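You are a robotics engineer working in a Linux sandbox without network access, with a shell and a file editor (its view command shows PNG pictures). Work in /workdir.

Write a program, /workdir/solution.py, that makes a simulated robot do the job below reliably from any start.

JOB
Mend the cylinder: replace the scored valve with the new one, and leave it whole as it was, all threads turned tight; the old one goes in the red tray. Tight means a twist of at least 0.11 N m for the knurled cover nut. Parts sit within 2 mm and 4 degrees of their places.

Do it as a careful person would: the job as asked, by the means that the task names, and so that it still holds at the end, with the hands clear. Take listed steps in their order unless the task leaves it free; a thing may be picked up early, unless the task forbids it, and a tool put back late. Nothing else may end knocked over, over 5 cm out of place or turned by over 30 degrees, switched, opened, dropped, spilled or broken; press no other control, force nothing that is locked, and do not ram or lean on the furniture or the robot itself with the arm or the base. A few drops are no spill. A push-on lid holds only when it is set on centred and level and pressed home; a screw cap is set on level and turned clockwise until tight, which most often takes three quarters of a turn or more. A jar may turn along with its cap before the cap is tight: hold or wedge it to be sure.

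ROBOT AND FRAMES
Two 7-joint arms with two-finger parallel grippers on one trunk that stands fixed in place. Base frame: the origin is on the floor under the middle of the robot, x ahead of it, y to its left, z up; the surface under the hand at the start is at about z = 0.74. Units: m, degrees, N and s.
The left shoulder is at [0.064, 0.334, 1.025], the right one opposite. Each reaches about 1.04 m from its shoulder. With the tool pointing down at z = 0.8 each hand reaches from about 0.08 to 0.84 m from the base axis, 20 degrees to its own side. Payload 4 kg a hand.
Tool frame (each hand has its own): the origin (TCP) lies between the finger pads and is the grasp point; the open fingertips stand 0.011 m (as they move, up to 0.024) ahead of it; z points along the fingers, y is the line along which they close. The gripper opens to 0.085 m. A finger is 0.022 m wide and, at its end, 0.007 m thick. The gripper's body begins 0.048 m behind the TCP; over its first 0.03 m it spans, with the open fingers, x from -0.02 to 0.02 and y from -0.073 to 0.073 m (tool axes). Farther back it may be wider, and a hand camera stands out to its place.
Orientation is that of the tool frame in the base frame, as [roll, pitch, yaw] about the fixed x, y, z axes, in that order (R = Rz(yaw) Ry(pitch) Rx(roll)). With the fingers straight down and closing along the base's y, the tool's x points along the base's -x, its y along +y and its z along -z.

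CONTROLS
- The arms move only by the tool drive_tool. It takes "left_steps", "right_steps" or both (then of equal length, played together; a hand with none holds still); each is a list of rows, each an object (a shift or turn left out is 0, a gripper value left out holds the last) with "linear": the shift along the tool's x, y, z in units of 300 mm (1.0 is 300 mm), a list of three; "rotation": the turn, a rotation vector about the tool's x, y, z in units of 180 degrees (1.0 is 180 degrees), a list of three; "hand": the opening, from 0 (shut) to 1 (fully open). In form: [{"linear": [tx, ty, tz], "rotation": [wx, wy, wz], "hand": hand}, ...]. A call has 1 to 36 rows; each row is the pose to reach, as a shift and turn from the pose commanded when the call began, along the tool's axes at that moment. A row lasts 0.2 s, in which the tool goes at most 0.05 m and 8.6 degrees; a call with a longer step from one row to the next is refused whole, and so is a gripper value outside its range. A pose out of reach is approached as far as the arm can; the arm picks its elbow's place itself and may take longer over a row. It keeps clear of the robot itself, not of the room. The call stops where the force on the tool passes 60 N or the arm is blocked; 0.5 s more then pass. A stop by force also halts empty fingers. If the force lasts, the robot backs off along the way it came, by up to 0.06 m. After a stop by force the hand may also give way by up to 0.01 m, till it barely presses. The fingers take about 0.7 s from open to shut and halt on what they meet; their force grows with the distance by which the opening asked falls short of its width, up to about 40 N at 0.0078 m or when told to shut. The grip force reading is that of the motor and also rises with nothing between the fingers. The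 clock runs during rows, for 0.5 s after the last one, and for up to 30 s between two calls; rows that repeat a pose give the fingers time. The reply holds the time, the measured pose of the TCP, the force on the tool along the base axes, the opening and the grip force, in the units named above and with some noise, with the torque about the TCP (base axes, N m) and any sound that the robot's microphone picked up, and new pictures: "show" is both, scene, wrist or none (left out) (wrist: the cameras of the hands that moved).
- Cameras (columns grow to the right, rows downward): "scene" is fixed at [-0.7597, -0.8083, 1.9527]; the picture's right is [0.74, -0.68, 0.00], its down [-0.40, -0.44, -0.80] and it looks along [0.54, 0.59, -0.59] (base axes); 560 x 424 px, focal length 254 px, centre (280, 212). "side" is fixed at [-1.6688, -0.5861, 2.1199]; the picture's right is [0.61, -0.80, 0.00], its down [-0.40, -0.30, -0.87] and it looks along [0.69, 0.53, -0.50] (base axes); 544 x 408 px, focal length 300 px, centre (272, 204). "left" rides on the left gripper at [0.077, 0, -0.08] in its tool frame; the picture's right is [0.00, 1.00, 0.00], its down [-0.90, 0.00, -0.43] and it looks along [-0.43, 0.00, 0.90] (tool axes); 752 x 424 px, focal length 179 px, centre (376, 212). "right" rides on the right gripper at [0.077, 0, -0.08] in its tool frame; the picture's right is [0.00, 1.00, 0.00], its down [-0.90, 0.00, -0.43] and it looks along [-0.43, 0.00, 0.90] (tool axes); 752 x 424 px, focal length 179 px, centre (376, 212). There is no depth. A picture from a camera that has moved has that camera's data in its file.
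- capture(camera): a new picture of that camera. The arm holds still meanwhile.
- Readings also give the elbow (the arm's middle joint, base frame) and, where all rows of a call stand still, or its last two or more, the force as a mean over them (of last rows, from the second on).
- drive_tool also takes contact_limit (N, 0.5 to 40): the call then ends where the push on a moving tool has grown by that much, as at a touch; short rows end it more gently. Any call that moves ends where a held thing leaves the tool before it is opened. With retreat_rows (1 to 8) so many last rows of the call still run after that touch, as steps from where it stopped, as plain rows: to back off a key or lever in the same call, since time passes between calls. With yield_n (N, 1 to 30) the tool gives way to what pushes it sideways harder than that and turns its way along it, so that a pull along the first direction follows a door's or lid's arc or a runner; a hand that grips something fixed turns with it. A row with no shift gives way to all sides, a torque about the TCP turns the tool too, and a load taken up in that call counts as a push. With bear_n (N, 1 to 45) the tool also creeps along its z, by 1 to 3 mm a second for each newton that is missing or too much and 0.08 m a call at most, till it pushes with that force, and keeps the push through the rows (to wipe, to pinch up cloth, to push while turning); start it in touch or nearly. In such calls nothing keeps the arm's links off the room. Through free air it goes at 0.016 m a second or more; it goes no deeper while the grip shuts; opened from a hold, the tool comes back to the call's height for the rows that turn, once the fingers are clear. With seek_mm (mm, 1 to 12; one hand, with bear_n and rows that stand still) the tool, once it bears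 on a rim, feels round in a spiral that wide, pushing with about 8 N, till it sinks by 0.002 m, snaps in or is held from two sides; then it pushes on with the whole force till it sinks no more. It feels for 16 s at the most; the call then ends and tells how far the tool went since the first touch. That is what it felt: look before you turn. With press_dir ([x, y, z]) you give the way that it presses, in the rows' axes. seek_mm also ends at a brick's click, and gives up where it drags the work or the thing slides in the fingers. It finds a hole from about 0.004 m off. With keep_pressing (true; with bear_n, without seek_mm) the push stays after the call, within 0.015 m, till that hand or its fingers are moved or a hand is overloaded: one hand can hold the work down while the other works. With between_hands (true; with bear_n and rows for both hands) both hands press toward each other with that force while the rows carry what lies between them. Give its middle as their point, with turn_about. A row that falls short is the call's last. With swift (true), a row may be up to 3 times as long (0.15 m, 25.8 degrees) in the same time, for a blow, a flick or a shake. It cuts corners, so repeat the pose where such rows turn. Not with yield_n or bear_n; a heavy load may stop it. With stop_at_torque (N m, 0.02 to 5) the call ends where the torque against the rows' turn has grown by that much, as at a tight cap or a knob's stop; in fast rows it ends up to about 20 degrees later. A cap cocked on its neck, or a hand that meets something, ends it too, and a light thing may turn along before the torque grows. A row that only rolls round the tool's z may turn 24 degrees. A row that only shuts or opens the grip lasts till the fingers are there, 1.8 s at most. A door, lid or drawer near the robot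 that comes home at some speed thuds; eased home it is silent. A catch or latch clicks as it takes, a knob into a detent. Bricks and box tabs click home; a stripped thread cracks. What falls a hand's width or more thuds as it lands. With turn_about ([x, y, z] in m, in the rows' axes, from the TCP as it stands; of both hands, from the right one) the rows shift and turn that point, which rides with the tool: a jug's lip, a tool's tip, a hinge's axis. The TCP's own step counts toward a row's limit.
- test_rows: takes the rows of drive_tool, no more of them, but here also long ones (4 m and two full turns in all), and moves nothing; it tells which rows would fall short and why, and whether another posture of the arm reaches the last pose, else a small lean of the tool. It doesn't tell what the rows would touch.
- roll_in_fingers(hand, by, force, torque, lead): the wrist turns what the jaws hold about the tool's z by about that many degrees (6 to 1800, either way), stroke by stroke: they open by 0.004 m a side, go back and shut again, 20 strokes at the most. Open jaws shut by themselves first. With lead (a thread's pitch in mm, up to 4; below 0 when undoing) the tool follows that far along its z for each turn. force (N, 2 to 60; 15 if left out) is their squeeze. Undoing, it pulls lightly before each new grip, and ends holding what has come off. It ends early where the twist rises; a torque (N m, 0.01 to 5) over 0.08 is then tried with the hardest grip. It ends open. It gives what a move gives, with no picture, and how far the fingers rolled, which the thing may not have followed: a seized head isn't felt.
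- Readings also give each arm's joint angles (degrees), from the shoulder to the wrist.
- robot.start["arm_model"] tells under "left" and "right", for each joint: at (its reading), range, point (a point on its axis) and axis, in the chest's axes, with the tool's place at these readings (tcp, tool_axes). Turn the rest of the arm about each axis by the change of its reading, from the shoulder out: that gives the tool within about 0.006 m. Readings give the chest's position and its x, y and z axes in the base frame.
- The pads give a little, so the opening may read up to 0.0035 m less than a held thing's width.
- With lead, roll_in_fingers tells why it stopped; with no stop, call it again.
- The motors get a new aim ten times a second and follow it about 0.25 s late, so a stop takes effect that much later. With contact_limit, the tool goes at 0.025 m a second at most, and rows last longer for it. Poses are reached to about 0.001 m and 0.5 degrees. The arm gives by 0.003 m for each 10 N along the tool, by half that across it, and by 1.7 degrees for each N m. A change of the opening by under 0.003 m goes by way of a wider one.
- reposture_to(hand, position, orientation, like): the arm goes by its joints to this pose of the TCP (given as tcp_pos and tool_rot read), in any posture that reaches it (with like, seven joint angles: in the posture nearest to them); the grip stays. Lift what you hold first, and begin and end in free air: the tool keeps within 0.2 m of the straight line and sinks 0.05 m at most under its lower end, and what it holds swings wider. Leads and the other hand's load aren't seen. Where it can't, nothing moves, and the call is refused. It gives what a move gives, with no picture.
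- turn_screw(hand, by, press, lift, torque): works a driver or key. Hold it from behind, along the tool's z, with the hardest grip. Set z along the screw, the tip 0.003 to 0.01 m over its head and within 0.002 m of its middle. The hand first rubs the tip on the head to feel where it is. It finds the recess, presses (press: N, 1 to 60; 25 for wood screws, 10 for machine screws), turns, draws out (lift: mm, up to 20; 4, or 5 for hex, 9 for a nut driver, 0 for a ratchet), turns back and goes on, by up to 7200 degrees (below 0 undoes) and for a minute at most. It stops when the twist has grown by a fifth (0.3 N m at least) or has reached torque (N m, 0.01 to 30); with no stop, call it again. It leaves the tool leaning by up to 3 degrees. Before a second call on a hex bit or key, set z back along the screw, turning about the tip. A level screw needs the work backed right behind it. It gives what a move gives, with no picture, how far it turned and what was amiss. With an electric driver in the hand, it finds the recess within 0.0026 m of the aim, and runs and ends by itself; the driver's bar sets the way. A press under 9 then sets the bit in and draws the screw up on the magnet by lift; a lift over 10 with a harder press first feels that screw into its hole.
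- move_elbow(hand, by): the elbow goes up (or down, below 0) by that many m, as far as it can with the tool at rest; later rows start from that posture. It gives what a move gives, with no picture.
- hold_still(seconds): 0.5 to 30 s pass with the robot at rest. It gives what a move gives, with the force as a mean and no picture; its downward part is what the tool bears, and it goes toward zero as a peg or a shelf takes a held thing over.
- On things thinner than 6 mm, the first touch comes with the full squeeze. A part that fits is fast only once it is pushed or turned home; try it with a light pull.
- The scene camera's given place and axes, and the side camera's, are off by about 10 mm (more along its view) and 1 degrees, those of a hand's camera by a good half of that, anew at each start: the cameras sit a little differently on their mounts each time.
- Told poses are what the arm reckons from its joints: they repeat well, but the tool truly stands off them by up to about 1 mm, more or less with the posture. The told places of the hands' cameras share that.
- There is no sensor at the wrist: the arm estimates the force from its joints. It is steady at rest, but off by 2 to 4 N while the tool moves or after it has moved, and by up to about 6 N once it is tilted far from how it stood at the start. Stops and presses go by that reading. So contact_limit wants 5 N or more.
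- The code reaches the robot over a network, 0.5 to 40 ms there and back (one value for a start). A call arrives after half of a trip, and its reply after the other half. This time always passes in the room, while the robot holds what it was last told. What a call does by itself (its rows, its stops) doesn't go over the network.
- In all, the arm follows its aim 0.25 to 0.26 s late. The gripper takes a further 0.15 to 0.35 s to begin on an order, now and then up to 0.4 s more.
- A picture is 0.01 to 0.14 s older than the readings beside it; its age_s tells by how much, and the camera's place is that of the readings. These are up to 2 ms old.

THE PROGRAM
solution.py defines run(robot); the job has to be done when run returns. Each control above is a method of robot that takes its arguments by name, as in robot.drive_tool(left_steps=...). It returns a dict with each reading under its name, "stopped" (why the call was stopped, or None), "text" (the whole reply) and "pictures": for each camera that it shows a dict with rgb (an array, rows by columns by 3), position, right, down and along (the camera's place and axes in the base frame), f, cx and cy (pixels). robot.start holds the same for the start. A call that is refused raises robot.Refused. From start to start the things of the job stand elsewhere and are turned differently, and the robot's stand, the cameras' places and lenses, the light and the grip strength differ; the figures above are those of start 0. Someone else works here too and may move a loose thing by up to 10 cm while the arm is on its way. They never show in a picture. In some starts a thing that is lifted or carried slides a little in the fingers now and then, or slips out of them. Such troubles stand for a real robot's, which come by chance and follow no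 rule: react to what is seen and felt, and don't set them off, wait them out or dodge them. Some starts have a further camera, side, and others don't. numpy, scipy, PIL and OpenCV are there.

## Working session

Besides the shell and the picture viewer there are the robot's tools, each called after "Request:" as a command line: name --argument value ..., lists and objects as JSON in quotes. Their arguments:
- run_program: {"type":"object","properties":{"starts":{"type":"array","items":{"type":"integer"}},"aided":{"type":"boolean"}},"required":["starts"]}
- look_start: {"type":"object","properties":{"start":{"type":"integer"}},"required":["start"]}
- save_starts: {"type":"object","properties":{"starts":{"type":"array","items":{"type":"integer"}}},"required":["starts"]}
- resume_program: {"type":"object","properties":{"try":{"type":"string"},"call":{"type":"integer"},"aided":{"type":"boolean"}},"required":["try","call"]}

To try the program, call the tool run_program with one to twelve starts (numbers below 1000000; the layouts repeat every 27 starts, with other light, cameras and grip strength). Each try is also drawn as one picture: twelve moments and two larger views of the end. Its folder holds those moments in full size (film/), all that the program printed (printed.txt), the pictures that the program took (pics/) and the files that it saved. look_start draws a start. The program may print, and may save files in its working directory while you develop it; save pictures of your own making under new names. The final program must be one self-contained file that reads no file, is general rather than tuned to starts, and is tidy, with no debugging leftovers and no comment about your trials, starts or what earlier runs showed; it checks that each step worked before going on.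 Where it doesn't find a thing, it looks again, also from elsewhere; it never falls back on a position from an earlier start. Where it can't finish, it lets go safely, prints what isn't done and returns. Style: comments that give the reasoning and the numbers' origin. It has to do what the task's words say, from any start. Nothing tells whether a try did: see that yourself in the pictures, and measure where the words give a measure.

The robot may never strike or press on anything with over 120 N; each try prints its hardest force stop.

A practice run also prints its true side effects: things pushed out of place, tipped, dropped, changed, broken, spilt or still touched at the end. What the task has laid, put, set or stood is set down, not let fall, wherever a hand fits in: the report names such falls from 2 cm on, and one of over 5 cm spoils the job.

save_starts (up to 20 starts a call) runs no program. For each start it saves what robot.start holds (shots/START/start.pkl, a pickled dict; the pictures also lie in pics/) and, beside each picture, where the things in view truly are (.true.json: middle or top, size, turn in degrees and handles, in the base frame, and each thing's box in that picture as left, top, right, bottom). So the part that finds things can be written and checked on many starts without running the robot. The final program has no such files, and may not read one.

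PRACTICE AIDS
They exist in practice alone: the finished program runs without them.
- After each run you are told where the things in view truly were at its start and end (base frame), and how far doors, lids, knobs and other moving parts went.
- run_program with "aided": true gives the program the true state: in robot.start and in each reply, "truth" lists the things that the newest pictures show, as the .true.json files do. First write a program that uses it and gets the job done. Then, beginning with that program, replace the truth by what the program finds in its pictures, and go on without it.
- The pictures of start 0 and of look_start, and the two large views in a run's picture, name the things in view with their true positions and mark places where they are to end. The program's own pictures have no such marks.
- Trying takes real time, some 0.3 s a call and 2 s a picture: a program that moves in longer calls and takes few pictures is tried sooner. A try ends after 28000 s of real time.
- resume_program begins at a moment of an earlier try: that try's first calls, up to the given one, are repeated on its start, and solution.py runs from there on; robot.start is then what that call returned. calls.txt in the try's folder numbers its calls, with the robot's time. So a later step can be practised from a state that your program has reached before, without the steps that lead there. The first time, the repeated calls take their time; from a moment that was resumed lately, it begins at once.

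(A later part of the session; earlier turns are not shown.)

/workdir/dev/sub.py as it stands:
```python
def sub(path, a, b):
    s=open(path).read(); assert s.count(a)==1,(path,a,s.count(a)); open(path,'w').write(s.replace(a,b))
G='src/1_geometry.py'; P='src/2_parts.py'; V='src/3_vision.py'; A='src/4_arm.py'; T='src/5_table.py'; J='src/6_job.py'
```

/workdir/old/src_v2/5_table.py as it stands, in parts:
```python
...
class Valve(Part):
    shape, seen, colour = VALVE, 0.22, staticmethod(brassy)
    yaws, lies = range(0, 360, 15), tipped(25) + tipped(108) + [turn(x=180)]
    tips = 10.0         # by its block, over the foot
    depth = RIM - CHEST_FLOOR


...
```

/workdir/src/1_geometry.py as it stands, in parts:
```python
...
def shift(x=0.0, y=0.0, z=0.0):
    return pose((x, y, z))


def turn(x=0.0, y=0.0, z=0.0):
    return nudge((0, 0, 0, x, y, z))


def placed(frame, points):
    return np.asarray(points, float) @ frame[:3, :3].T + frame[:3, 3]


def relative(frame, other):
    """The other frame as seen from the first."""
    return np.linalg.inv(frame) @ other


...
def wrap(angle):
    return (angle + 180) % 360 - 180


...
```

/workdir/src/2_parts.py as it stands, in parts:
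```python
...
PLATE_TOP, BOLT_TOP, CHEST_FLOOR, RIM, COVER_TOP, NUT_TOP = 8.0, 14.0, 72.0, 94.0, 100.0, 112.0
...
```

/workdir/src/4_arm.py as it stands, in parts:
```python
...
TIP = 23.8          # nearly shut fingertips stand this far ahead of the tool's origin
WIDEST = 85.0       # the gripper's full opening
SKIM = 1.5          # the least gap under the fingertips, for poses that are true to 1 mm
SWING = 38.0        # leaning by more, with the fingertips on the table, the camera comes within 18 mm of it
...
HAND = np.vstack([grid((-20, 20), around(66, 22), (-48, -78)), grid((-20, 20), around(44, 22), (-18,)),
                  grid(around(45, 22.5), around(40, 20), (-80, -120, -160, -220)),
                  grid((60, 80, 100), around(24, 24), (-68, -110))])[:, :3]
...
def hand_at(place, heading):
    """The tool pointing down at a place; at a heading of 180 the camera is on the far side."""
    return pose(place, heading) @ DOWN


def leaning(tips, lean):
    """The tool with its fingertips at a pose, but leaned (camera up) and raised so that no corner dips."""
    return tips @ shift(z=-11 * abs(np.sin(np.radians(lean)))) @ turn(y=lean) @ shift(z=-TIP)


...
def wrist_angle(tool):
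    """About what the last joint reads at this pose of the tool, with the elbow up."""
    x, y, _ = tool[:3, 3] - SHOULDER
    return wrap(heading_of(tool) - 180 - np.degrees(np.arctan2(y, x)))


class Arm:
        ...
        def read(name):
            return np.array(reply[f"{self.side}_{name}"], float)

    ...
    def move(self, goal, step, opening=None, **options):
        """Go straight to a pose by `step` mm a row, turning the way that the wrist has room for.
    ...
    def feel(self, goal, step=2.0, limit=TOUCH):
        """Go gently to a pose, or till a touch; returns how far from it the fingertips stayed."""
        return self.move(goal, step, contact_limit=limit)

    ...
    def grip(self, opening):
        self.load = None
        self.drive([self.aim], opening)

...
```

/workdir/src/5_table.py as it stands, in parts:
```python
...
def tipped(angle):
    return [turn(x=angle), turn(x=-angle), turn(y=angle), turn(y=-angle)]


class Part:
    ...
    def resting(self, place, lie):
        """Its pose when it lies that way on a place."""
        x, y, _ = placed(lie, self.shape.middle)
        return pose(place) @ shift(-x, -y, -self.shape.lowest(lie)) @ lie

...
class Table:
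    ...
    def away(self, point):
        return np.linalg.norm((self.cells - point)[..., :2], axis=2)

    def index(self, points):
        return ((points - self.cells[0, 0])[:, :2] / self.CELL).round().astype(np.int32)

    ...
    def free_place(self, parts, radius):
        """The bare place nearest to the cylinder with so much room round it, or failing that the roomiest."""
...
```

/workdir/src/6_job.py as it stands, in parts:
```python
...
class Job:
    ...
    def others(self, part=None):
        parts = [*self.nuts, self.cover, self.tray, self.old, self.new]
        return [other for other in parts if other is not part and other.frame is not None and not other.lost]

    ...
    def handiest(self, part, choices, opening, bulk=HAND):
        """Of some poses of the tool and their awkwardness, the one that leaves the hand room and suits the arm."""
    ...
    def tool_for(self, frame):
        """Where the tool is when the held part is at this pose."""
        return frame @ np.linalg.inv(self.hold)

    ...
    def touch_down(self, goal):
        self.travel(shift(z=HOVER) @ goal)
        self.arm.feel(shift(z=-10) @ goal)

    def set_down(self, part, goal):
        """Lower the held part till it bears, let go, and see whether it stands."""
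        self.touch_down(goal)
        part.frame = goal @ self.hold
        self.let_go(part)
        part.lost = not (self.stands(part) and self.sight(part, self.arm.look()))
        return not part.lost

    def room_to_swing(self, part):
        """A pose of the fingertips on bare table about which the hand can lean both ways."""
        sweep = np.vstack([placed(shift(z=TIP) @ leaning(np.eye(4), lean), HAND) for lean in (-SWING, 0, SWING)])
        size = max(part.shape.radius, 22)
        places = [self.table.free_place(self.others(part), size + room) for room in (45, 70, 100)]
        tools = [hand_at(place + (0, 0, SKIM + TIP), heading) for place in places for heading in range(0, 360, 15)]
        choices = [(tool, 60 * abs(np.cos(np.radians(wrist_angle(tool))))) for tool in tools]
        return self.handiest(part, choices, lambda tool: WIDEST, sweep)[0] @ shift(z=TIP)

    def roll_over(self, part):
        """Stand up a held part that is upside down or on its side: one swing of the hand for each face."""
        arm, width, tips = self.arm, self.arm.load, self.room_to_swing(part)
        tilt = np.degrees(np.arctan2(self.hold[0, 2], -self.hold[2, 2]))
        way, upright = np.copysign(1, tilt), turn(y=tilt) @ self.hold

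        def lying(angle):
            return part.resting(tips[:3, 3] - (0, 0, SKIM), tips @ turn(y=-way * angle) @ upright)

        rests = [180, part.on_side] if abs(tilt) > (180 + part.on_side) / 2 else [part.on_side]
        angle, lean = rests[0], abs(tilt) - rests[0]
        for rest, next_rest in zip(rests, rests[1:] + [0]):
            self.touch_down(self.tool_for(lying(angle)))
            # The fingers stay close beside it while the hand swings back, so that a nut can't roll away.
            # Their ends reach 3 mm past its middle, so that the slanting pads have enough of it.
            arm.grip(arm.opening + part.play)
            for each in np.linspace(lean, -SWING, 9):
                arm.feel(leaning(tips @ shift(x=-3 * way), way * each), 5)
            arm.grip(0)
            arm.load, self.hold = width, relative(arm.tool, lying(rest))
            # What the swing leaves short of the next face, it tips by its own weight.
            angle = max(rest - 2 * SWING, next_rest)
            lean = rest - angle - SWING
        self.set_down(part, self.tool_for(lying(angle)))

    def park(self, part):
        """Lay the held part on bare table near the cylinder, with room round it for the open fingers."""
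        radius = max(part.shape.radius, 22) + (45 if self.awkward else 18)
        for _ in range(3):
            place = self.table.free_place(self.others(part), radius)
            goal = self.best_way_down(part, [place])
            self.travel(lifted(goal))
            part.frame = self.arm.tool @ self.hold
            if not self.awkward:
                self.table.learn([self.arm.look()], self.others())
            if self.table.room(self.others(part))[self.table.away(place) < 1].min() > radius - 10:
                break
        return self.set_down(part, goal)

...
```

```bash
cd /workdir && cat src/4_arm.py src/5_table.py
```

```text
# ---------------------------------------------------------------- the arm

DOWN = pose(axes=np.diag([-1.0, 1.0, -1.0]))    # fingers down, the camera on the robot's side
SHOULDER = np.array([64.0, -334.0, 1025.0])
TIP = 23.8          # nearly shut fingertips stand this far ahead of the tool's origin
WIDEST = 85.0       # the gripper's full opening
SKIM = 1.5          # the least gap under the fingertips, for poses that are true to 1 mm
SWING = 38.0        # leaning by more, with the fingertips on the table, the camera comes within 18 mm of it
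TOUCH = 8.0         # N: twice the error of the force reading on a moving tool
# The hand's bulk in the tool's frame: body, knuckles, wrist and camera.
HAND = np.vstack([grid((-20, 20), around(66, 22), (-48, -78)), grid((-20, 20), around(44, 22), (-18,)),
                  grid(around(45, 22.5), around(40, 20), (-80, -120, -160, -220)),
                  grid((60, 80, 100), around(24, 24), (-68, -110))])[:, :3]


def fingers(opening):
    """Points on the fingers, in the tool's frame: 22 mm wide, and thickening from 7 mm at their ends."""
    section = ((0, 0), (7, 0), (0, 9), (8, 9), (0, 18), (13, 18), (0, 30), (18, 30))
    return np.array([(x, side * (opening / 2 + thick), TIP - back)
                     for x in around(11, 5.5) for side in (1, -1) for thick, back in section])


def hand_at(place, heading):
    """The tool pointing down at a place; at a heading of 180 the camera is on the far side."""
    return pose(place, heading) @ DOWN


def leaning(tips, lean):
    """The tool with its fingertips at a pose, but leaned (camera up) and raised so that no corner dips."""
    return tips @ shift(z=-11 * abs(np.sin(np.radians(lean)))) @ turn(y=lean) @ shift(z=-TIP)


def heading_of(tool):
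    return np.degrees(np.arctan2(-tool[0, 1], tool[1, 1]))


def wrist_angle(tool):
    """About what the last joint reads at this pose of the tool, with the elbow up."""
    x, y, _ = tool[:3, 3] - SHOULDER
    return wrap(heading_of(tool) - 180 - np.degrees(np.arctan2(y, x)))


class Arm:
    """One arm, its gripper and its camera."""

    def __init__(self, robot, side):
        self.robot, self.side = robot, side
        self.load = None    # the width of what the fingers hold
        self.note(robot.start)
        camera = np.array(robot.start["pictures"][side]["position"]) * 1000
        self.lens = Lens(placed(np.linalg.inv(self.tool), camera))

    def note(self, reply, aim=None):
        def read(name):
            return np.array(reply[f"{self.side}_{name}"], float)

        axes = Rotation.from_euler("xyz", read("tool_rot"), degrees=True).as_matrix()
        self.tool = pose(read("tcp_pos") * 1000, axes=axes)
        self.opening = read("gripper_width") * 1000
        self.joints, self.elbow = read("joint angles"), read("elbow") * 1000
        self.stopped = reply.get("stopped") or ""
        # Rows count from the commanded pose, which isn't told. The tool hunts round it by half a mm,
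        # so while moves end where they should it is carried on, and only drawn toward the readings.
        if aim is None or self.stopped or np.linalg.norm(relative(aim, self.tool)[:3, 3]) > 2:
            self.aim = self.tool
        else:
            off = relative(aim, self.tool)
            self.aim = aim @ nudge(0.3 * np.r_[off[:3, 3], rotation_of(off)])
        # Fingers that are told to shut go on closing once they are empty.
        if self.load and (self.opening < 6 or "left the tool" in self.stopped):
            self.load = None
            raise Slipped

    def drive(self, aims, opening=None, **options):
        changes = [relative(self.aim, aim) for aim in aims]
        rows = [dict(linear=(change[:3, 3] / 300).tolist(), rotation=(rotation_of(change) / 180).tolist())
                for change in changes]
        if opening is not None and abs(opening - self.opening) > 1:
            rows[0]["hand"] = min(opening / WIDEST, 1)
        self.note(self.robot.drive_tool(**{f"{self.side}_steps": rows}, **options), aims[-1])

    def move(self, goal, step, opening=None, **options):
        """Go straight to a pose by `step` mm a row, turning the way that the wrist has room for.
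        Returns how far from it the fingertips stayed."""
        # 21 rows of 8.4 degrees keep a call's turn under a half, where a rotation vector flips. A leaning
        # hand draws the elbow out toward whatever stands beside the robot, so it goes in short stages.
        leans = min(tilt_of(self.aim), tilt_of(goal)) < 170
        stage = 3 if leans else 21
        for _ in range(84 // stage):
            if leans:
                self.raise_elbow()
            start = self.aim
            spin = wrap(self.joints[6] + heading_of(goal) - heading_of(start)) - self.joints[6]
            lean = rotation_of(relative(start, turn(z=-spin) @ goal))
            way = goal[:3, 3] - start[:3, 3]
            count = int(max(np.linalg.norm(way) / step, (abs(spin) + np.linalg.norm(lean)) / 8.4)) + 1
            aims = [pose(start[:3, 3] + way * share, spin * share) @ pose(axes=start[:3, :3]) @ turn(*lean * share)
                    for share in np.arange(1, min(count, stage) + 1) / count]
            # The last pose is repeated, so that the reading is that of an arm at rest.
            self.drive(aims + aims[-1:] * 2, opening, **options)
            if count <= stage or self.stopped:
                break
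        return np.linalg.norm(placed(self.tool, (0, 0, TIP)) - placed(goal, (0, 0, TIP)))

    def reach(self, goal, opening=None, step=30.0):
        """Move through free air; a miss of over 0.6 mm is worth a second go."""
        miss = self.move(goal, step, opening)
        if miss > 0.6 and not self.stopped:
            miss = self.feel(goal, 5)
        if miss > 5 or np.linalg.norm(rotation_of(relative(self.tool, goal))) > 4:
            raise Blocked(goal)

    def feel(self, goal, step=2.0, limit=TOUCH):
        """Go gently to a pose, or till a touch; returns how far from it the fingertips stayed."""
        return self.move(goal, step, contact_limit=limit)

    def seek(self):
        """Bear down and feel round till the held part sinks into its place."""
        self.drive([self.aim] * 8, bear_n=10, seek_mm=3)
        self.aim = self.tool

    def grip(self, opening):
        self.load = None
        self.drive([self.aim], opening)

    def screw(self, by, **options):
        """Turn a nut along its thread, clockwise above 0; returns how far the fingers rolled."""
        self.load = None
        reply = self.robot.roll_in_fingers(hand=self.side, by=by, lead=PITCH if by > 0 else -PITCH, **options)
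        self.note(reply)
        return abs(reply.get("fingers rolled", 0))

    def raise_elbow(self):
        """Bring the elbow back up if it has swung out: the camera was corrected with it up, and there it is safe."""
        if abs(self.joints[2]) > 35 or self.elbow[1] < SHOULDER[1] - 240:
            self.note(self.robot.move_elbow(hand=self.side, by=0.3))

    def view_from(self, reply):
        return View(reply["pictures"][self.side], self.tool, self.opening, self.lens)

    def look(self):
        return self.view_from(self.robot.capture(camera=self.side))


# ---------------------------------------------------------------- the table and what lies on it

def colour_against(view, wood):
    """Hue, saturation and brightness measured against the wood's, which cancels light and colour cast."""
    hue, saturation, brightness = view.hsv.transpose(2, 0, 1)
    return wrap(hue - wood[0]), saturation / wood[1], brightness / wood[2]


def brassy(hue, saturation, brightness):
    # Brass is some 10 degrees yellower than the wood round it, sunlit or not, and pale only where it glares.
    background = cv2.medianBlur(np.clip(4 * hue, 0, 60).astype(np.uint8), 61) / 4
    return (hue > background + 4) & (hue < 35) & (brightness > 0.4) & ((saturation > 0.7) | (brightness > 1.2))


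def red(hue, saturation, brightness):
    return (np.abs(hue + 36) < 16) & (saturation > 0.6) & (brightness > 0.3)


def dark(hue, saturation, brightness):
    return brightness < 0.55


def tipped(angle):
    return [turn(x=angle), turn(x=-angle), turn(y=angle), turn(y=-angle)]


class Part:
    """A loose part, and where it was last seen or laid."""

    shape = colour = None
    seen = 0.0          # the score that confirms it where it is expected: between its own and wood grain's
    sure = 0.0          # the score that ends a search for it: between its own and that of things like it
    yaws = (0,)         # turns to try when looking for it
    lies = ()           # other ways than upright in which it comes to rest
    perches = ()        # heights on the cylinder at which it comes to rest
    on_side = 90.0      # its tilt when it lies on its side
    tips = 0.0          # it is gripped with the fingertips this far over its underside,
    spins = (0, 180)    # at these headings,
    play = 8.0          # and come at with the fingers this much wider than it is
    bite = 7.0          # the least that it has to reach in between them
    depth = 0.0         # how far it slides down into or on to the cylinder

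    def __init__(self, name):
        self.name, self.frame = name, None
        self.home = None        # its place on the cylinder
        self.fitted = False     # whether it is there
        self.lost = False       # whether it has fallen or been knocked since it was seen
        self.misses = []        # poses of the tool that have failed to get hold of it

    @property
    def middle(self):
        return placed(self.frame, self.shape.middle)

    def found_at(self, frame):
        self.frame = frame

    def resting(self, place, lie):
        """Its pose when it lies that way on a place."""
        x, y, _ = placed(lie, self.shape.middle)
        return pose(place) @ shift(-x, -y, -self.shape.lowest(lie)) @ lie

    def span(self, tool):
        """From where to where it reaches between the fingers of a tool at this pose."""
        _, y, z = placed(relative(tool, self.frame), self.shape.corners).T
        between = y[z <= max(TIP, z.min())]
        return between.min(), between.max()

    def overlap(self, tool):
        """How far it reaches in between the fingers of a tool at this pose."""
        return TIP - self.shape.lowest(relative(tool, self.frame))

    def grips(self):
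        """Poses of the tool that would hold it, each with how awkward it is; only 0 will do for fitting it."""
        # In a corner the hand has to lean, or take it with the edges or very ends of the fingers.
        tilt, height = tilt_of(self.frame), np.ptp(placed(self.frame, self.shape.corners)[:, 2])
        highest = 3 if tilt < 45 else max(height - SKIM - self.bite, 3)
        ways = itertools.product((0, -20, 20, -35, 35), around(8, 4), (0, highest))
        for lean, aside, higher in [(0, 0, 0)] if self.fitted else ways:
            awkward = abs(lean) + 3 * abs(aside) + 15 * (higher > 0)
            if tilt < 45:
                for spin in self.spins:
                    tips = self.frame @ hand_at((0, 0, self.tips + higher), spin) @ shift(x=aside)
                    yield leaning(tips, lean), awkward + round(tilt)
                continue
            # One that has fallen over is best not taken by its top and underside, which it is to be rolled on to.
            x, y, _ = self.frame[:3, 2 if tilt < 135 else 0]
            place = (*self.middle[:2], self.shape.lowest(self.frame) + SKIM + higher)
            for spin, askew in itertools.product(range(0, 360, 90), (0, -20, 20)):
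                tool = leaning(hand_at(place, np.degrees(np.arctan2(y, x)) + spin + askew) @ shift(x=aside), lean)
                by_ends, span = abs(tool[:3, 1] @ self.frame[:3, 2]), self.span(tool)
                if np.ptp(span) < WIDEST - 2:
                    yield tool @ shift(y=np.mean(span)), awkward + 10 + abs(askew) + 60 * by_ends


class Nut(Part):
    shape, seen, sure, colour = NUT, 0.36, 0.36, staticmethod(brassy)
    lies = [turn(z=yaw) @ turn(y=90) for yaw in range(0, 180, 20)]
    perches = (COVER_TOP,)
    tips, spins = 2.0, range(0, 360, 15)
    depth = NUT_TOP - COVER_TOP - THREAD


class Cover(Part):
    shape, seen, sure = COVER, 0.26, 0.5       # the tray has nearly its outline
    on_side = 154.0     # propped on its boss and one end
    yaws, lies = range(-90, 90, 10), tipped(14) + tipped(on_side) + [turn(x=180)]
    perches = (RIM + 3, NUT_TOP - 4)
    tips, spins, play = 7.5, (90, 270), 16.0    # by its boss
    bite = 20.0         # upside down it is taken across its plate, and wide open the fingers are 11 mm shorter
    depth = NUT_TOP - RIM

    def found_at(self, frame):
        # It looks the same from both ends. To go back the way it was, it is taken to have turned the least.
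        self.frame = min((frame, frame @ turn(z=180)), key=lambda each: abs(yaw_of(relative(self.frame, each))))


class Valve(Part):
    shape, seen, sure, colour = VALVE, 0.22, 0.26, staticmethod(brassy)
    on_side = 108.0     # its foot is wider than its block
    yaws, lies = range(0, 360, 15), tipped(25) + tipped(65) + tipped(on_side) + tipped(145) + [turn(x=180)]
    perches = (CHEST_FLOOR + 3, RIM - 7)
    tips = 10.0         # by its block, over the foot
    depth = RIM - CHEST_FLOOR


class ScoredValve(Valve):
    seen, sure, colour = 0.2, 0.33, staticmethod(dark)     # there is much dark ironwork about


class Tray(Part):
    shape, seen, sure, colour = TRAY, 0.35, 0.35, staticmethod(red)
    yaws = range(-90, 90, 10)


class Table:
    """A plan of the table round the cylinder: where it is bare, and how high things stand on it."""

    CELL = 4.0

    def __init__(self, cylinder, views):
        self.cylinder, self.level = cylinder, cylinder[2, 3]
        across = around(420, self.CELL)
        self.cells = cylinder[:3, 3] + grid(across, across)[:, :3].reshape(len(across), -1, 3)
        self.bare = np.full(self.cells.shape[:2], 0.49)     # how sure; what is unseen isn't trusted
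        colours = np.vstack([view.sample(view.hsv, self.cells)[view.sample(view.clear, self.cells) == 1]
                             for view in views])
        self.wood = np.median(colours[colours[:, 1] > 0.3], axis=0)

    def away(self, point):
        return np.linalg.norm((self.cells - point)[..., :2], axis=2)

    def index(self, points):
        return ((points - self.cells[0, 0])[:, :2] / self.CELL).round().astype(np.int32)

    def under(self, corners, margin=0.0):
        """The cells below some corners, or within a margin of them."""
        outline = cv2.convexHull(self.index(corners)[:, ::-1].copy())
        mask = cv2.fillConvexPoly(np.ones(self.bare.shape, np.uint8), outline, 0)
        return cv2.distanceTransform(mask, cv2.DIST_L2, 5) * self.CELL <= margin

    def known(self, parts):
        """The corners of the cylinder's solids, and of each part."""
        return ([placed(self.cylinder, solid.corners) for solid in CYLINDER.solids]
                + [placed(part.frame, part.shape.corners) for part in parts])

    def learn(self, views, parts):
        """Note where some views show plain wood. Things get moved, so the newest and nearest view decides."""
        for view in views:
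            hue, saturation, brightness = colour_against(view, self.wood)
            smooth = cv2.GaussianBlur(view.contrast, (0, 0), 1) < 0.05
            plain = smooth & (np.abs(hue) < 12) & (saturation > 0.4) & (brightness > 0.4)
            covered = cv2.dilate(sum(view.covered_by(corners) for corners in self.known(parts)), np.ones((7, 7)))
            shown = view.sample(view.clear * (covered == 0), self.cells) == 1
            weight = np.where(self.away(view.tool[:3, 3]) < 70, 0.6, 0.4)
            self.bare += weight * shown * (view.sample(plain.astype(np.float32), self.cells) - self.bare)
        for corners in self.known(parts):
            if corners[:, 2].min() < self.level + 5:
                self.bare[self.under(corners, 14)] = 1

    def strangers(self):
        """The cells that aren't table: only the wood that joins up round the cylinder is."""
        patches, _ = ndimage.label(ndimage.median_filter(self.bare, 3) > 0.5)
        return patches != patches[len(patches) // 2, len(patches) // 2]

    def was_taken(self, place):
        """Whether some strange thing has been seen standing at a place."""
        return self.bare.flat[self.away(place).argmin()] < 0.3

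    def bodies(self, parts):
        return [(self.cylinder, FIXED)] + [(part.frame, part.shape.solids) for part in parts]

    def heights(self, parts):
        """How high over the table the cylinder and these parts stand in each cell."""
        corners = [placed(frame, solid.corners) for frame, solids in self.bodies(parts) for solid in solids]
        return np.max([self.under(each) * (each[:, 2].max() - self.level) for each in corners], axis=0)

    def gauge(self, parts, strangers=True):
        """A function that tells the least gap between some points and what stands on the table."""
        bodies = [(np.linalg.inv(frame), solids) for frame, solids in self.bodies(parts)]
        unknown = self.strangers()
        outside, inside = (self.CELL * ndimage.distance_transform_edt(each) for each in (~unknown, unknown))

        def gap(points):
            least = min(solid.gaps(placed(inverse, points)).min() for inverse, solids in bodies for solid in solids)
            if not strangers:
                return least
            # A strange thing is taken for 55 mm high at its rim, and as steep as a leaflet on its stand,
            # which rises by 2 in 1. It may be a mere shadow, so it never counts as a sure collision.
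            cell = tuple(np.clip(self.index(points), 0, len(unknown) - 1).T)
            above = (points[:, 2] - self.level - 55 - 2.1 * inside[cell]) / 2.3
            return min(least, max(np.maximum(outside[cell], above).min(), 2))

        return gap

    def room(self, parts):
        """How far each cell is from the nearest thing."""
        return ndimage.distance_transform_edt((self.heights(parts) == 0) & ~self.strangers()) * self.CELL

    def free_place(self, parts, radius):
        """The bare place nearest to the cylinder with so much room round it, or failing that the roomiest."""
        stretch, way = self.away(SHOULDER), self.away(self.cylinder[:3, 3])
        # Nearer to the shoulder than 320 mm the arm is folded too tightly to turn the hand freely;
        # 135 mm from the cylinder's middle the gripper's body passes its corners.
        handy = (stretch > 320) & (stretch < 620) & (way > 135)
        behind = np.maximum(self.cells[..., 0] - self.cylinder[0, 3], 0)
        cost = way + 3 * behind + 100 * np.maximum(radius - self.room(parts), 0)
        return self.cells[handy][cost[handy].argmin()]

    def patches_of(self, part, views, others, count=6):
        """The places whose colour is most like a part's, on whatever it may have come to lie."""
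        ground = self.cells + self.heights(others)[..., None] * (0, 0, 1)
        tops = ground + 1.6 * part.shape.middle
        votes = sum(view.sample(part.colour(*colour_against(view, self.wood)) * view.clear, tops) for view in views)
        votes /= np.maximum(sum(view.sample(view.clear, tops) for view in views), 2)
        for other in others:
            if other.colour is part.colour:
                votes[self.under(placed(other.frame, other.shape.corners), 4)] = 0
        # A patch of the part's own size stands out against its surroundings.
        size = 0.45 * part.shape.radius / self.CELL
        likeness = cv2.GaussianBlur(votes, (0, 0), size) - cv2.GaussianBlur(votes, (0, 0), 2 * size)
        likeness[np.abs(self.away(SHOULDER) - 490) > 280] = 0      # out of the hand's reach
        peaks = (likeness == ndimage.maximum_filter(likeness, int(4 * size) + 3)) & (likeness > 0.05)
        return ground[peaks][np.argsort(-likeness[peaks])[:count]]
```

```bash
cd /workdir && cat src/3_vision.py; ls dev; cat dev/resume.py dev/r1.py dev/mk.sh dev/lg.sh
```

```text
# ---------------------------------------------------------------- seeing

class Lens:
    """How the hand's camera truly sits, against what the robot tells of it."""

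    def __init__(self, mount):
        self.mount = mount      # its told place in the tool's frame
        self.error = np.eye(4)
        self.zoom = 1.0


class View:
    """A picture of the hand's camera, with the tool's pose and opening at that moment."""

    def __init__(self, picture, tool, opening, lens):
        self.rgb, self.tool, self.lens = picture["rgb"], tool, lens
        self.focal = picture["f"]
        self.centre = np.array([picture["cx"], picture["cy"]]) - 0.5
        axes = np.array([picture["right"], picture["down"], picture["along"]]).T
        # Its place is reckoned from the tool's, so that eye and fingers share the arm's small errors.
        self.told = pose(placed(tool, lens.mount), axes=Rotation.from_matrix(axes).as_matrix())
        self.clear = self.beside_fingers(opening)
        self.hsv = cv2.cvtColor(cv2.GaussianBlur(self.rgb.astype(np.float32), (0, 0), 1), cv2.COLOR_RGB2HSV)
        # Edges as complex numbers of twice the gradient's angle: brass is brighter than the wood in
        # one light and darker in the next, so only an edge's direction counts, not its sign.
        smooth = cv2.GaussianBlur(self.rgb.astype(np.float32), (0, 0), 0.6)
        slope = (cv2.Scharr(smooth, -1, 1, 0) + 1j * cv2.Scharr(smooth, -1, 0, 1)) / 32
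        doubled = (slope ** 2).mean(2)
        level = cv2.GaussianBlur(smooth.mean(2), (0, 0), 8) + 30
        self.contrast = (np.sqrt(np.abs(doubled)) / level).astype(np.float32)
        doubled *= self.clear * self.contrast / (self.contrast + 0.05) / (np.abs(doubled) + 1e-6)
        self.fields = {0: np.dstack([doubled.real, doubled.imag]).astype(np.float32)}

    @property
    def camera(self):
        return self.told @ self.lens.error

    def project(self, points):
        seen = placed(np.linalg.inv(self.camera), points)
        return self.centre + self.focal * self.lens.zoom * seen[..., :2] / np.maximum(seen[..., 2:], 1)

    def sample(self, image, points):
        """What an image of this view holds at some points of the room; 0 outside it."""
        spots = self.project(points).astype(np.float32)
        values = cv2.remap(image, spots.reshape(len(spots), -1, 2), None, cv2.INTER_LINEAR)
        return values.reshape(spots.shape[:-1] + image.shape[2:])

    def covered_by(self, points):
        mask = np.zeros(self.rgb.shape[:2], np.uint8)
        return cv2.fillConvexPoly(mask, cv2.convexHull(self.project(points).round().astype(np.int32)), 1)

    def beside_fingers(self, opening):
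        """1 where the picture shows the room, 0 where it shows the gripper."""
        tip, gap = 24 - 13 * (opening / 85) ** 2.5, opening / 2
        parts = [block(-11, 11, gap, gap + 8, tip - 40, tip).corners,
                 block(-11, 11, gap, gap + 15, tip - 40, tip - 16).corners,
                 block(-19, 19, gap, gap + 28, -78, tip - 38).corners, slab(20, 73, -90, -60).corners]
        hand = sum(self.covered_by(placed(self.tool, part * (1, side, 1))) for part in parts for side in (1, -1))
        return (cv2.dilate(hand, np.ones((3, 3))) == 0).astype(np.float32)

    def agreement(self, shape, frame, changes, slack=0.0):
        """For each change of the frame, the share of a shape's outline that has an edge within `slack` mm."""
        points, runs = shape.outline(frame, self)
        seen = relative(self.camera, frame)
        if not len(points) or seen[2, 3] < 30:
            return np.zeros(len(changes))
        focal = self.focal * self.lens.zoom
        blur = min(int(slack * focal / seen[2, 3]), 8) / 2
        if blur not in self.fields:
            self.fields[blur] = cv2.GaussianBlur(self.fields[0], (0, 0), blur)
        frames = (seen @ changes).astype(np.float32)
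        x, y, z = (frames[:, :3, :3] @ points.T.astype(np.float32) + frames[:, :3, 3:]).transpose(1, 0, 2)
        dx, dy, dz = (frames[:, :3, :3] @ runs.T.astype(np.float32)).transpose(1, 0, 2)
        x, y = x / np.maximum(z, 1), y / np.maximum(z, 1)
        dx, dy = dx - x * dz, dy - y * dz
        length = np.hypot(dx, dy) + 1e-6
        column, row = ((focal * a + middle).astype(np.float32) for a, middle in zip((x, y), self.centre))
        cos, sin = cv2.remap(self.fields[blur], column, row,
                             cv2.INTER_LINEAR if blur else cv2.INTER_CUBIC).transpose(2, 0, 1)
        return ((cos * (dy * dy - dx * dx) - sin * 2 * dx * dy) / length).sum(1) / length.sum(1)


LEVEL = ("x", "y", "yaw")
UPRIGHT = LEVEL + ("z",)
ANY_WAY = UPRIGHT + ("roll", "pitch")


def grid(x=(0,), y=(0,), z=(0,), roll=(0,), pitch=(0,), yaw=(0,)):
    return np.array(list(itertools.product(x, y, z, roll, pitch, yaw)), float)


def best_of(shape, views, frame, changes, slack):
    """The best of some changes (base axes, about the shape's middle) of a frame, and its score."""
    changes = nudge((changes.reshape(-1, 3) @ frame[:3, :3]).reshape(-1, 6))
    changes = pose(shape.middle) @ changes @ pose(-shape.middle)
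    scores = np.mean([view.agreement(shape, frame, changes, slack) for view in views], axis=0)
    return frame @ changes[scores.argmax()], scores.max()


def score_of(shape, views, frame):
    return best_of(shape, views, frame, grid(), 0)[1]


def fit(shape, views, frame, free=LEVEL, step=1.0):
    """Climb to the nearest pose at which a shape lies on the edges, halving the step as it settles."""
    per_mm = np.degrees(1 / shape.radius)
    steps = grid(**{name: (0, -1, 1) for name in free}) * (1, 1, 1, per_mm, per_mm, per_mm)
    while step >= 0.1:
        for _ in range(4):
            before = frame
            frame, score = best_of(shape, views, frame, steps * step, step)
            if np.allclose(before, frame):
                break
        step /= 2
    return frame, score


def ranked(found, spacing=0.0):
    """Some poses with their scores, the best first, less those within `spacing` of a better one."""
    kept = []
    for frame, score in sorted(found, key=lambda each: -each[1]):
        if frame is not None and not (spacing and any(apart(frame, other) < spacing for other, _ in kept)):
            kept.append((frame, score))
    return kept


def search(shape, views, guess, reach, step, yaws=(0,), heights=(0,), free=LEVEL, keep=6):
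    """Poses of a shape within reach of a guess, with their scores, the best first."""
    # What hides what is worked out once for each tile of 15 x 15 trial places.
    within = around(min(reach, 7 * step), step)
    trials = grid(within, within, heights)
    middle = placed(guess, shape.middle)
    tiles = around(reach + 7 * step, 15 * step)
    found = [best_of(shape, views, pose(middle + (x, y, 0), yaw) @ pose(-middle) @ guess, trials, step)
             for x, y, yaw in itertools.product(tiles, tiles, yaws)]
    return ranked(fit(shape, views, frame, free, step / 2) for frame, _ in ranked(found)[:keep])


def sight_marks(view, cylinder):
    """The cylinder's nut tops and bolt heads that show in a view: (place on it, place in the picture)."""
    # An uncorrected camera can be 20 mm out, so the whole cylinder is matched first.
    frame, _ = search(CYLINDER, [view], cylinder, 21, 3, heights=around(28, 4), free=ANY_WAY)[0]
    eye = relative(frame, view.camera)[:3, 3]
    body = slab(58, 48, 30, NUT_TOP - 1)    # with 10 mm to spare, so that no half-hidden bolt counts
    marks = [(NUT_MARK, (x, y, NUT_TOP)) for x, y in STUDS] + [(BOLT_MARK, (x, y, BOLT_TOP)) for x, y in BOLTS]
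    well_clear = cv2.erode(view.clear, np.ones((21, 21)), borderValue=0)
    for shape, mark in marks:
        spot, score = search(shape, [view], frame @ pose(mark), 3, 1, free=("x", "y"))[0]
        if score > 0.25 and view.sample(well_clear, spot[None, :3, 3])[0] and not body.hides(np.array([mark]), eye)[0]:
            yield mark, view.project(spot[:3, 3])


def calibrate(lens, sightings, cylinder):
    """Correct the lens so that all sightings of marks agree. Returns the cylinder's pose, or None if they don't."""
    def errors(unknown):
        lens.error, lens.zoom = nudge(unknown[:6]), 1 + unknown[6] / 100
        frame = cylinder @ pose((unknown[7], unknown[8], 0), unknown[9])
        misses = [view.project(placed(frame, mark)) - spot for view, mark, spot in sightings]
        # A faint pull toward the told camera settles what views from one side leave open.
        return np.concatenate(misses + [0.02 * unknown[:7]])

    if len(sightings) >= 12:
        result = least_squares(errors, np.zeros(10), loss="soft_l1", f_scale=0.4).x
        if np.median(np.abs(errors(result))) < 0.5:
            return cylinder @ pose((result[7], result[8], 0), result[9])
    lens.error, lens.zoom = np.eye(4), 1.0
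    return None


base.py
cal.pkl
cal_008_start0.pkl
cal_008_start27.pkl
drop.py
e1.py
e2.py
e3.py
e4.py
e5.py
elb.py
ev.py
h.py
lg.sh
mk.sh
r1.py
rec.py
resume.py
s_chest.py
s_flip.py
s_nut.py
s_torque.py
scores.py
sheet.py
show.py
spy.py
sub.py
t1.py
t2.py
t3.py
t4.py
t5.py
u1.py
u10.py
u11.py
u2.py
u3.py
u4.py
u5.py
u6.py
u7.py
u8.py
u9.py
unused.py
v1.py
v2.py
v3.py
v4.py
v5.py
vis0.py
w1.py
w2.py

# ---- resuming (development only)
import glob
def _arm_init(self, robot, side):
    self.robot, self.side, self.load = robot, side, None
    self.note(robot.start); self.lens = Lens(None)
Arm.__init__ = _arm_init
def restore(job, run, n):
    d = f'/workdir/runs/{run}/'
    st = pickle.load(open([f for f in sorted(glob.glob(d + 'state*.st')) if int(f[-7:-3]) <= n][-1], 'rb'))
    cap = pickle.load(open(d + f'{n:04d}.pkl', 'rb'))
    L = job.arm.lens; L.error, L.zoom, L.mount = st['lens']; C = job.cylinder = st['cyl']
    t = job.table = Table.__new__(Table); t.cylinder, t.level = C, C[2, 3]
    across = around(420, t.CELL); t.cells = C[:3, 3] + grid(across, across)[:, :3].reshape(len(across), -1, 3)
    t.bare, t.wood = st['bare'].astype(float), st['wood']
    for p in [*job.nuts, job.cover, job.tray, job.old, job.new]:
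        vars(p).update(st['parts'][p.name]); p.frame, p.fitted = cap['parts'][p.name]
    job.hold = cap['hold']
def steps(job):
    def go():
        restore(job, '019_start8', 147); job.cover.frame = pose((487.4, -445.2, 766.6), 77.1) @ turn(x=180); job.cover.fitted = False
        _rec = job.recover; n = []
        def rec(p):
            n.append(1)
            if len(n) > 3: raise Trouble('dev')
            job.arm.reach(lifted(job.arm.aim, 1050)); t = [t for t in job.robot.capture(camera='right')['truth'] if t['name'] == 'steam chest cover'][0]
            if t['centre'][2] < 0.7: raise Trouble('dev')
            if t['tilt'] < 170: return _rec(p)
            p.frame = pose(np.array(t['centre']) * 1000 + (0, 0, 13.3), t['yaw']) @ turn(x=180); p.lost = False
        job.recover = rec
        job.deliver(job.cover, job.seat)
    return [('go', go)]
Job.steps = steps
#!/bin/sh
# usage: mk.sh [extra dev files]
cd /workdir && cat src/*.py "$@" > solution.py && python -c "import solution" && wc -l solution.py; rm -f log.txt
#!/bin/bash
# lg.sh run from to : compact log
sed -n "$2,$3p" /workdir/runs/$1/log.txt | grep -v "> travel\|< handiest\|> sight\|< sight\|> height_error\|> let_go" | sed -E 's/^ +//; s/drive right_=/d/; s/stopped in row [0-9]+ \(right hand\): the force on the tool changed.*pose ?/TOUCH/; s/ t [0-9.]+ / /; s/, /,/g; s/\.0\b//g; s/ +/ /g; s/ \([0-9.]+s\)//' | cut -c1-${4:-210}
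```

```bash
cd /workdir && cat > /tmp/e.py <<'EOF'
exec(open('dev/sub.py').read())
s = open(J).read()
a = s.index("    def room_to_swing(self, part):"); b = s.index("    def park(self, part):")
s = s[:a] + '''    def room_to_swing(self, part):
        """A pose of the fingertips on bare table about which the hand can lean both ways."""
        sweep = np.vstack([placed(shift(z=TIP - max(lean - SWING, 0)) @ leaning(np.eye(4), lean), HAND)
                           for lean in (-SWING, 0, SWING, part.swing)])
        size = max(part.shape.radius, 22)
        places = [self.table.free_place(self.others(part), size + room) for room in (45, 70, 100)]
        tools = [hand_at(place + (0, 0, SKIM + TIP), heading) for place in places for heading in range(0, 360, 15)]
        # With the wrist at -90 the hand swings across the arm, and ends leaning to the left with the elbow in.
        choices = [(tool, abs(wrist_angle(tool) + 90)) for tool in tools]
        return self.handiest(part, choices, lambda tool: WIDEST, sweep)[0] @ shift(z=TIP)

    def roll_over(self, part):
        """Stand up a held part that is upside down or on its side: one swing of the hand for each face."""
        arm, width, tips = self.arm, self.arm.load, self.room_to_swing(part)
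        tilt = np.degrees(np.arctan2(self.hold[0, 2], -self.hold[2, 2]))
        nearest = min(part.rests, key=lambda rest: abs(wrap(tilt - rest)))
        way, upright = np.sign(nearest), turn(y=tilt) @ self.hold

        def lying(angle):
            return part.resting(tips[:3, 3] - (0, 0, SKIM), tips @ turn(y=-way * angle) @ upright)

        rests = [rest for rest in part.rests if 0 < rest <= abs(nearest)]
        angle, lean = rests[0], way * wrap(tilt - nearest)
        for rest, next_rest in zip(rests, rests[1:] + [0]):
            self.touch_down(self.tool_for(lying(angle)))
            # The fingers stay close beside it while the hand swings back, so that a nut can't roll away.
            # Their ends reach 3 mm past its middle, so that the slanting pads have enough of it.
            arm.grip(arm.opening + part.play)
            for each in np.linspace(lean, -SWING, 9):
                arm.feel(leaning(tips @ shift(x=-3 * way), way * each), 5)
            arm.grip(0)
            arm.load, self.hold = width, relative(arm.tool, lying(rest))
            # What the swing leaves short of the next face, it tips by its own weight.
            angle = max(rest - SWING - part.swing, next_rest)
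            lean = rest - angle - SWING
        self.set_down(part, self.tool_for(lying(angle)))
        arm.move(arm.aim @ shift(z=-part.shape.radius), 8)

''' + s[b:]
open(J, 'w').write(s)
sub(T, """    on_side = 90.0      # its tilt when it lies on its side
""", """    rests = ()          # its tilts when it lies upside down and on either side
    swing = SWING       # how far the hand can lean in rolling it over
""")
sub(T, """    perches = (COVER_TOP,)
""", """    perches, rests = (COVER_TOP,), (180, 90, -90)
""")
sub(T, """    on_side = 154.0     # propped on its boss and one end
    yaws, lies = range(-90, 90, 10), tipped(14) + tipped(on_side) + [turn(x=180)]
""", """    rests, swing = (180,), 68.0     # it won't stand on end, but held so it keeps the hand well off the table
    yaws, lies = range(-90, 90, 10), tipped(14) + tipped(152) + [turn(x=180)]
""")
sub(T, """    on_side = 108.0     # its foot is wider than its block
""", """    rests = (180, 108, -108)    # its foot is wider than its block
""")
sub(T, "tipped(on_side)", "tipped(108)")
EOF
python /tmp/e.py && grep -n on_side src/*.py dev/spy.py; dev/mk.sh dev/spy.py dev/resume.py dev/r1.py
```

```text
1449 solution.py
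```

Request:
resume_program --try "019_start8" --call 146 --aided true

```text
start 8: the program ran to its end; ended at 1312 s after 113 calls; force stops 0; side effects: none; picture: runs/024_start8/film.png
truly, at the start (base frame, m): new valve middle [0.644, -0.336, 0.75], turned -136.0 degrees; steam chest cover middle [0.65, -0.47, 0.847], turned -90.0 degrees; knurled cover nut middle [0.617, -0.428, 0.846], turned -90.0 degrees; knurled cover nut middle [0.684, -0.428, 0.846], turned -90.0 degrees; knurled cover nut middle [0.617, -0.511, 0.846], turned -90.0 degrees; knurled cover nut middle [0.684, -0.511, 0.846], turned -90.0 degrees; worn tray top [0.645, -0.645, 0.744], turned -90.0 degrees; red tray middle [0.645, -0.645, 0.751], turned -90.0 degrees; ashpan middle [0.631, -0.104, 0.766], turned -90.0 degrees
truly, at the end (base frame, m): new valve middle [0.644, -0.336, 0.75], turned -136.0 degrees; steam chest cover middle [0.651, -0.47, 0.847], turned 90.0 degrees; knurled cover nut middle [0.512, -0.404, 0.746], turned -58.0 degrees; knurled cover nut middle [0.554, -0.374, 0.746], turned -67.0 degrees; knurled cover nut middle [0.554, -0.566, 0.746], turned -68.0 degrees; knurled cover nut middle [0.523, -0.514, 0.746], turned -53.0 degrees; scored valve middle [0.65, -0.475, 0.822], turned -90.0 degrees; worn tray top [0.645, -0.645, 0.744], turned -90.0 degrees; red tray middle [0.645, -0.645, 0.751], turned -90.0 degrees; steam chest leaflet middle [0.959, -0.503, 0.873], turned -90.0 degrees; firebar middle [0.574, 0.3, 0.761], turned -90.0 degrees; firebar middle [0.596, 0.3, 0.761], turned -90.0 degrees; firebar middle [0.618, 0.3, 0.761], turned -90.0 degrees; firebar middle [0.64, 0.3, 0.761], turned -90.0 degrees; firebar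 middle [0.662, 0.3, 0.761], turned -90.0 degrees; firebar rest middle [0.651, 0.3, 0.752], turned -90.0 degrees
Done: the new valve is fitted, the four nuts are tight, and the scored valve is in the red tray.
```

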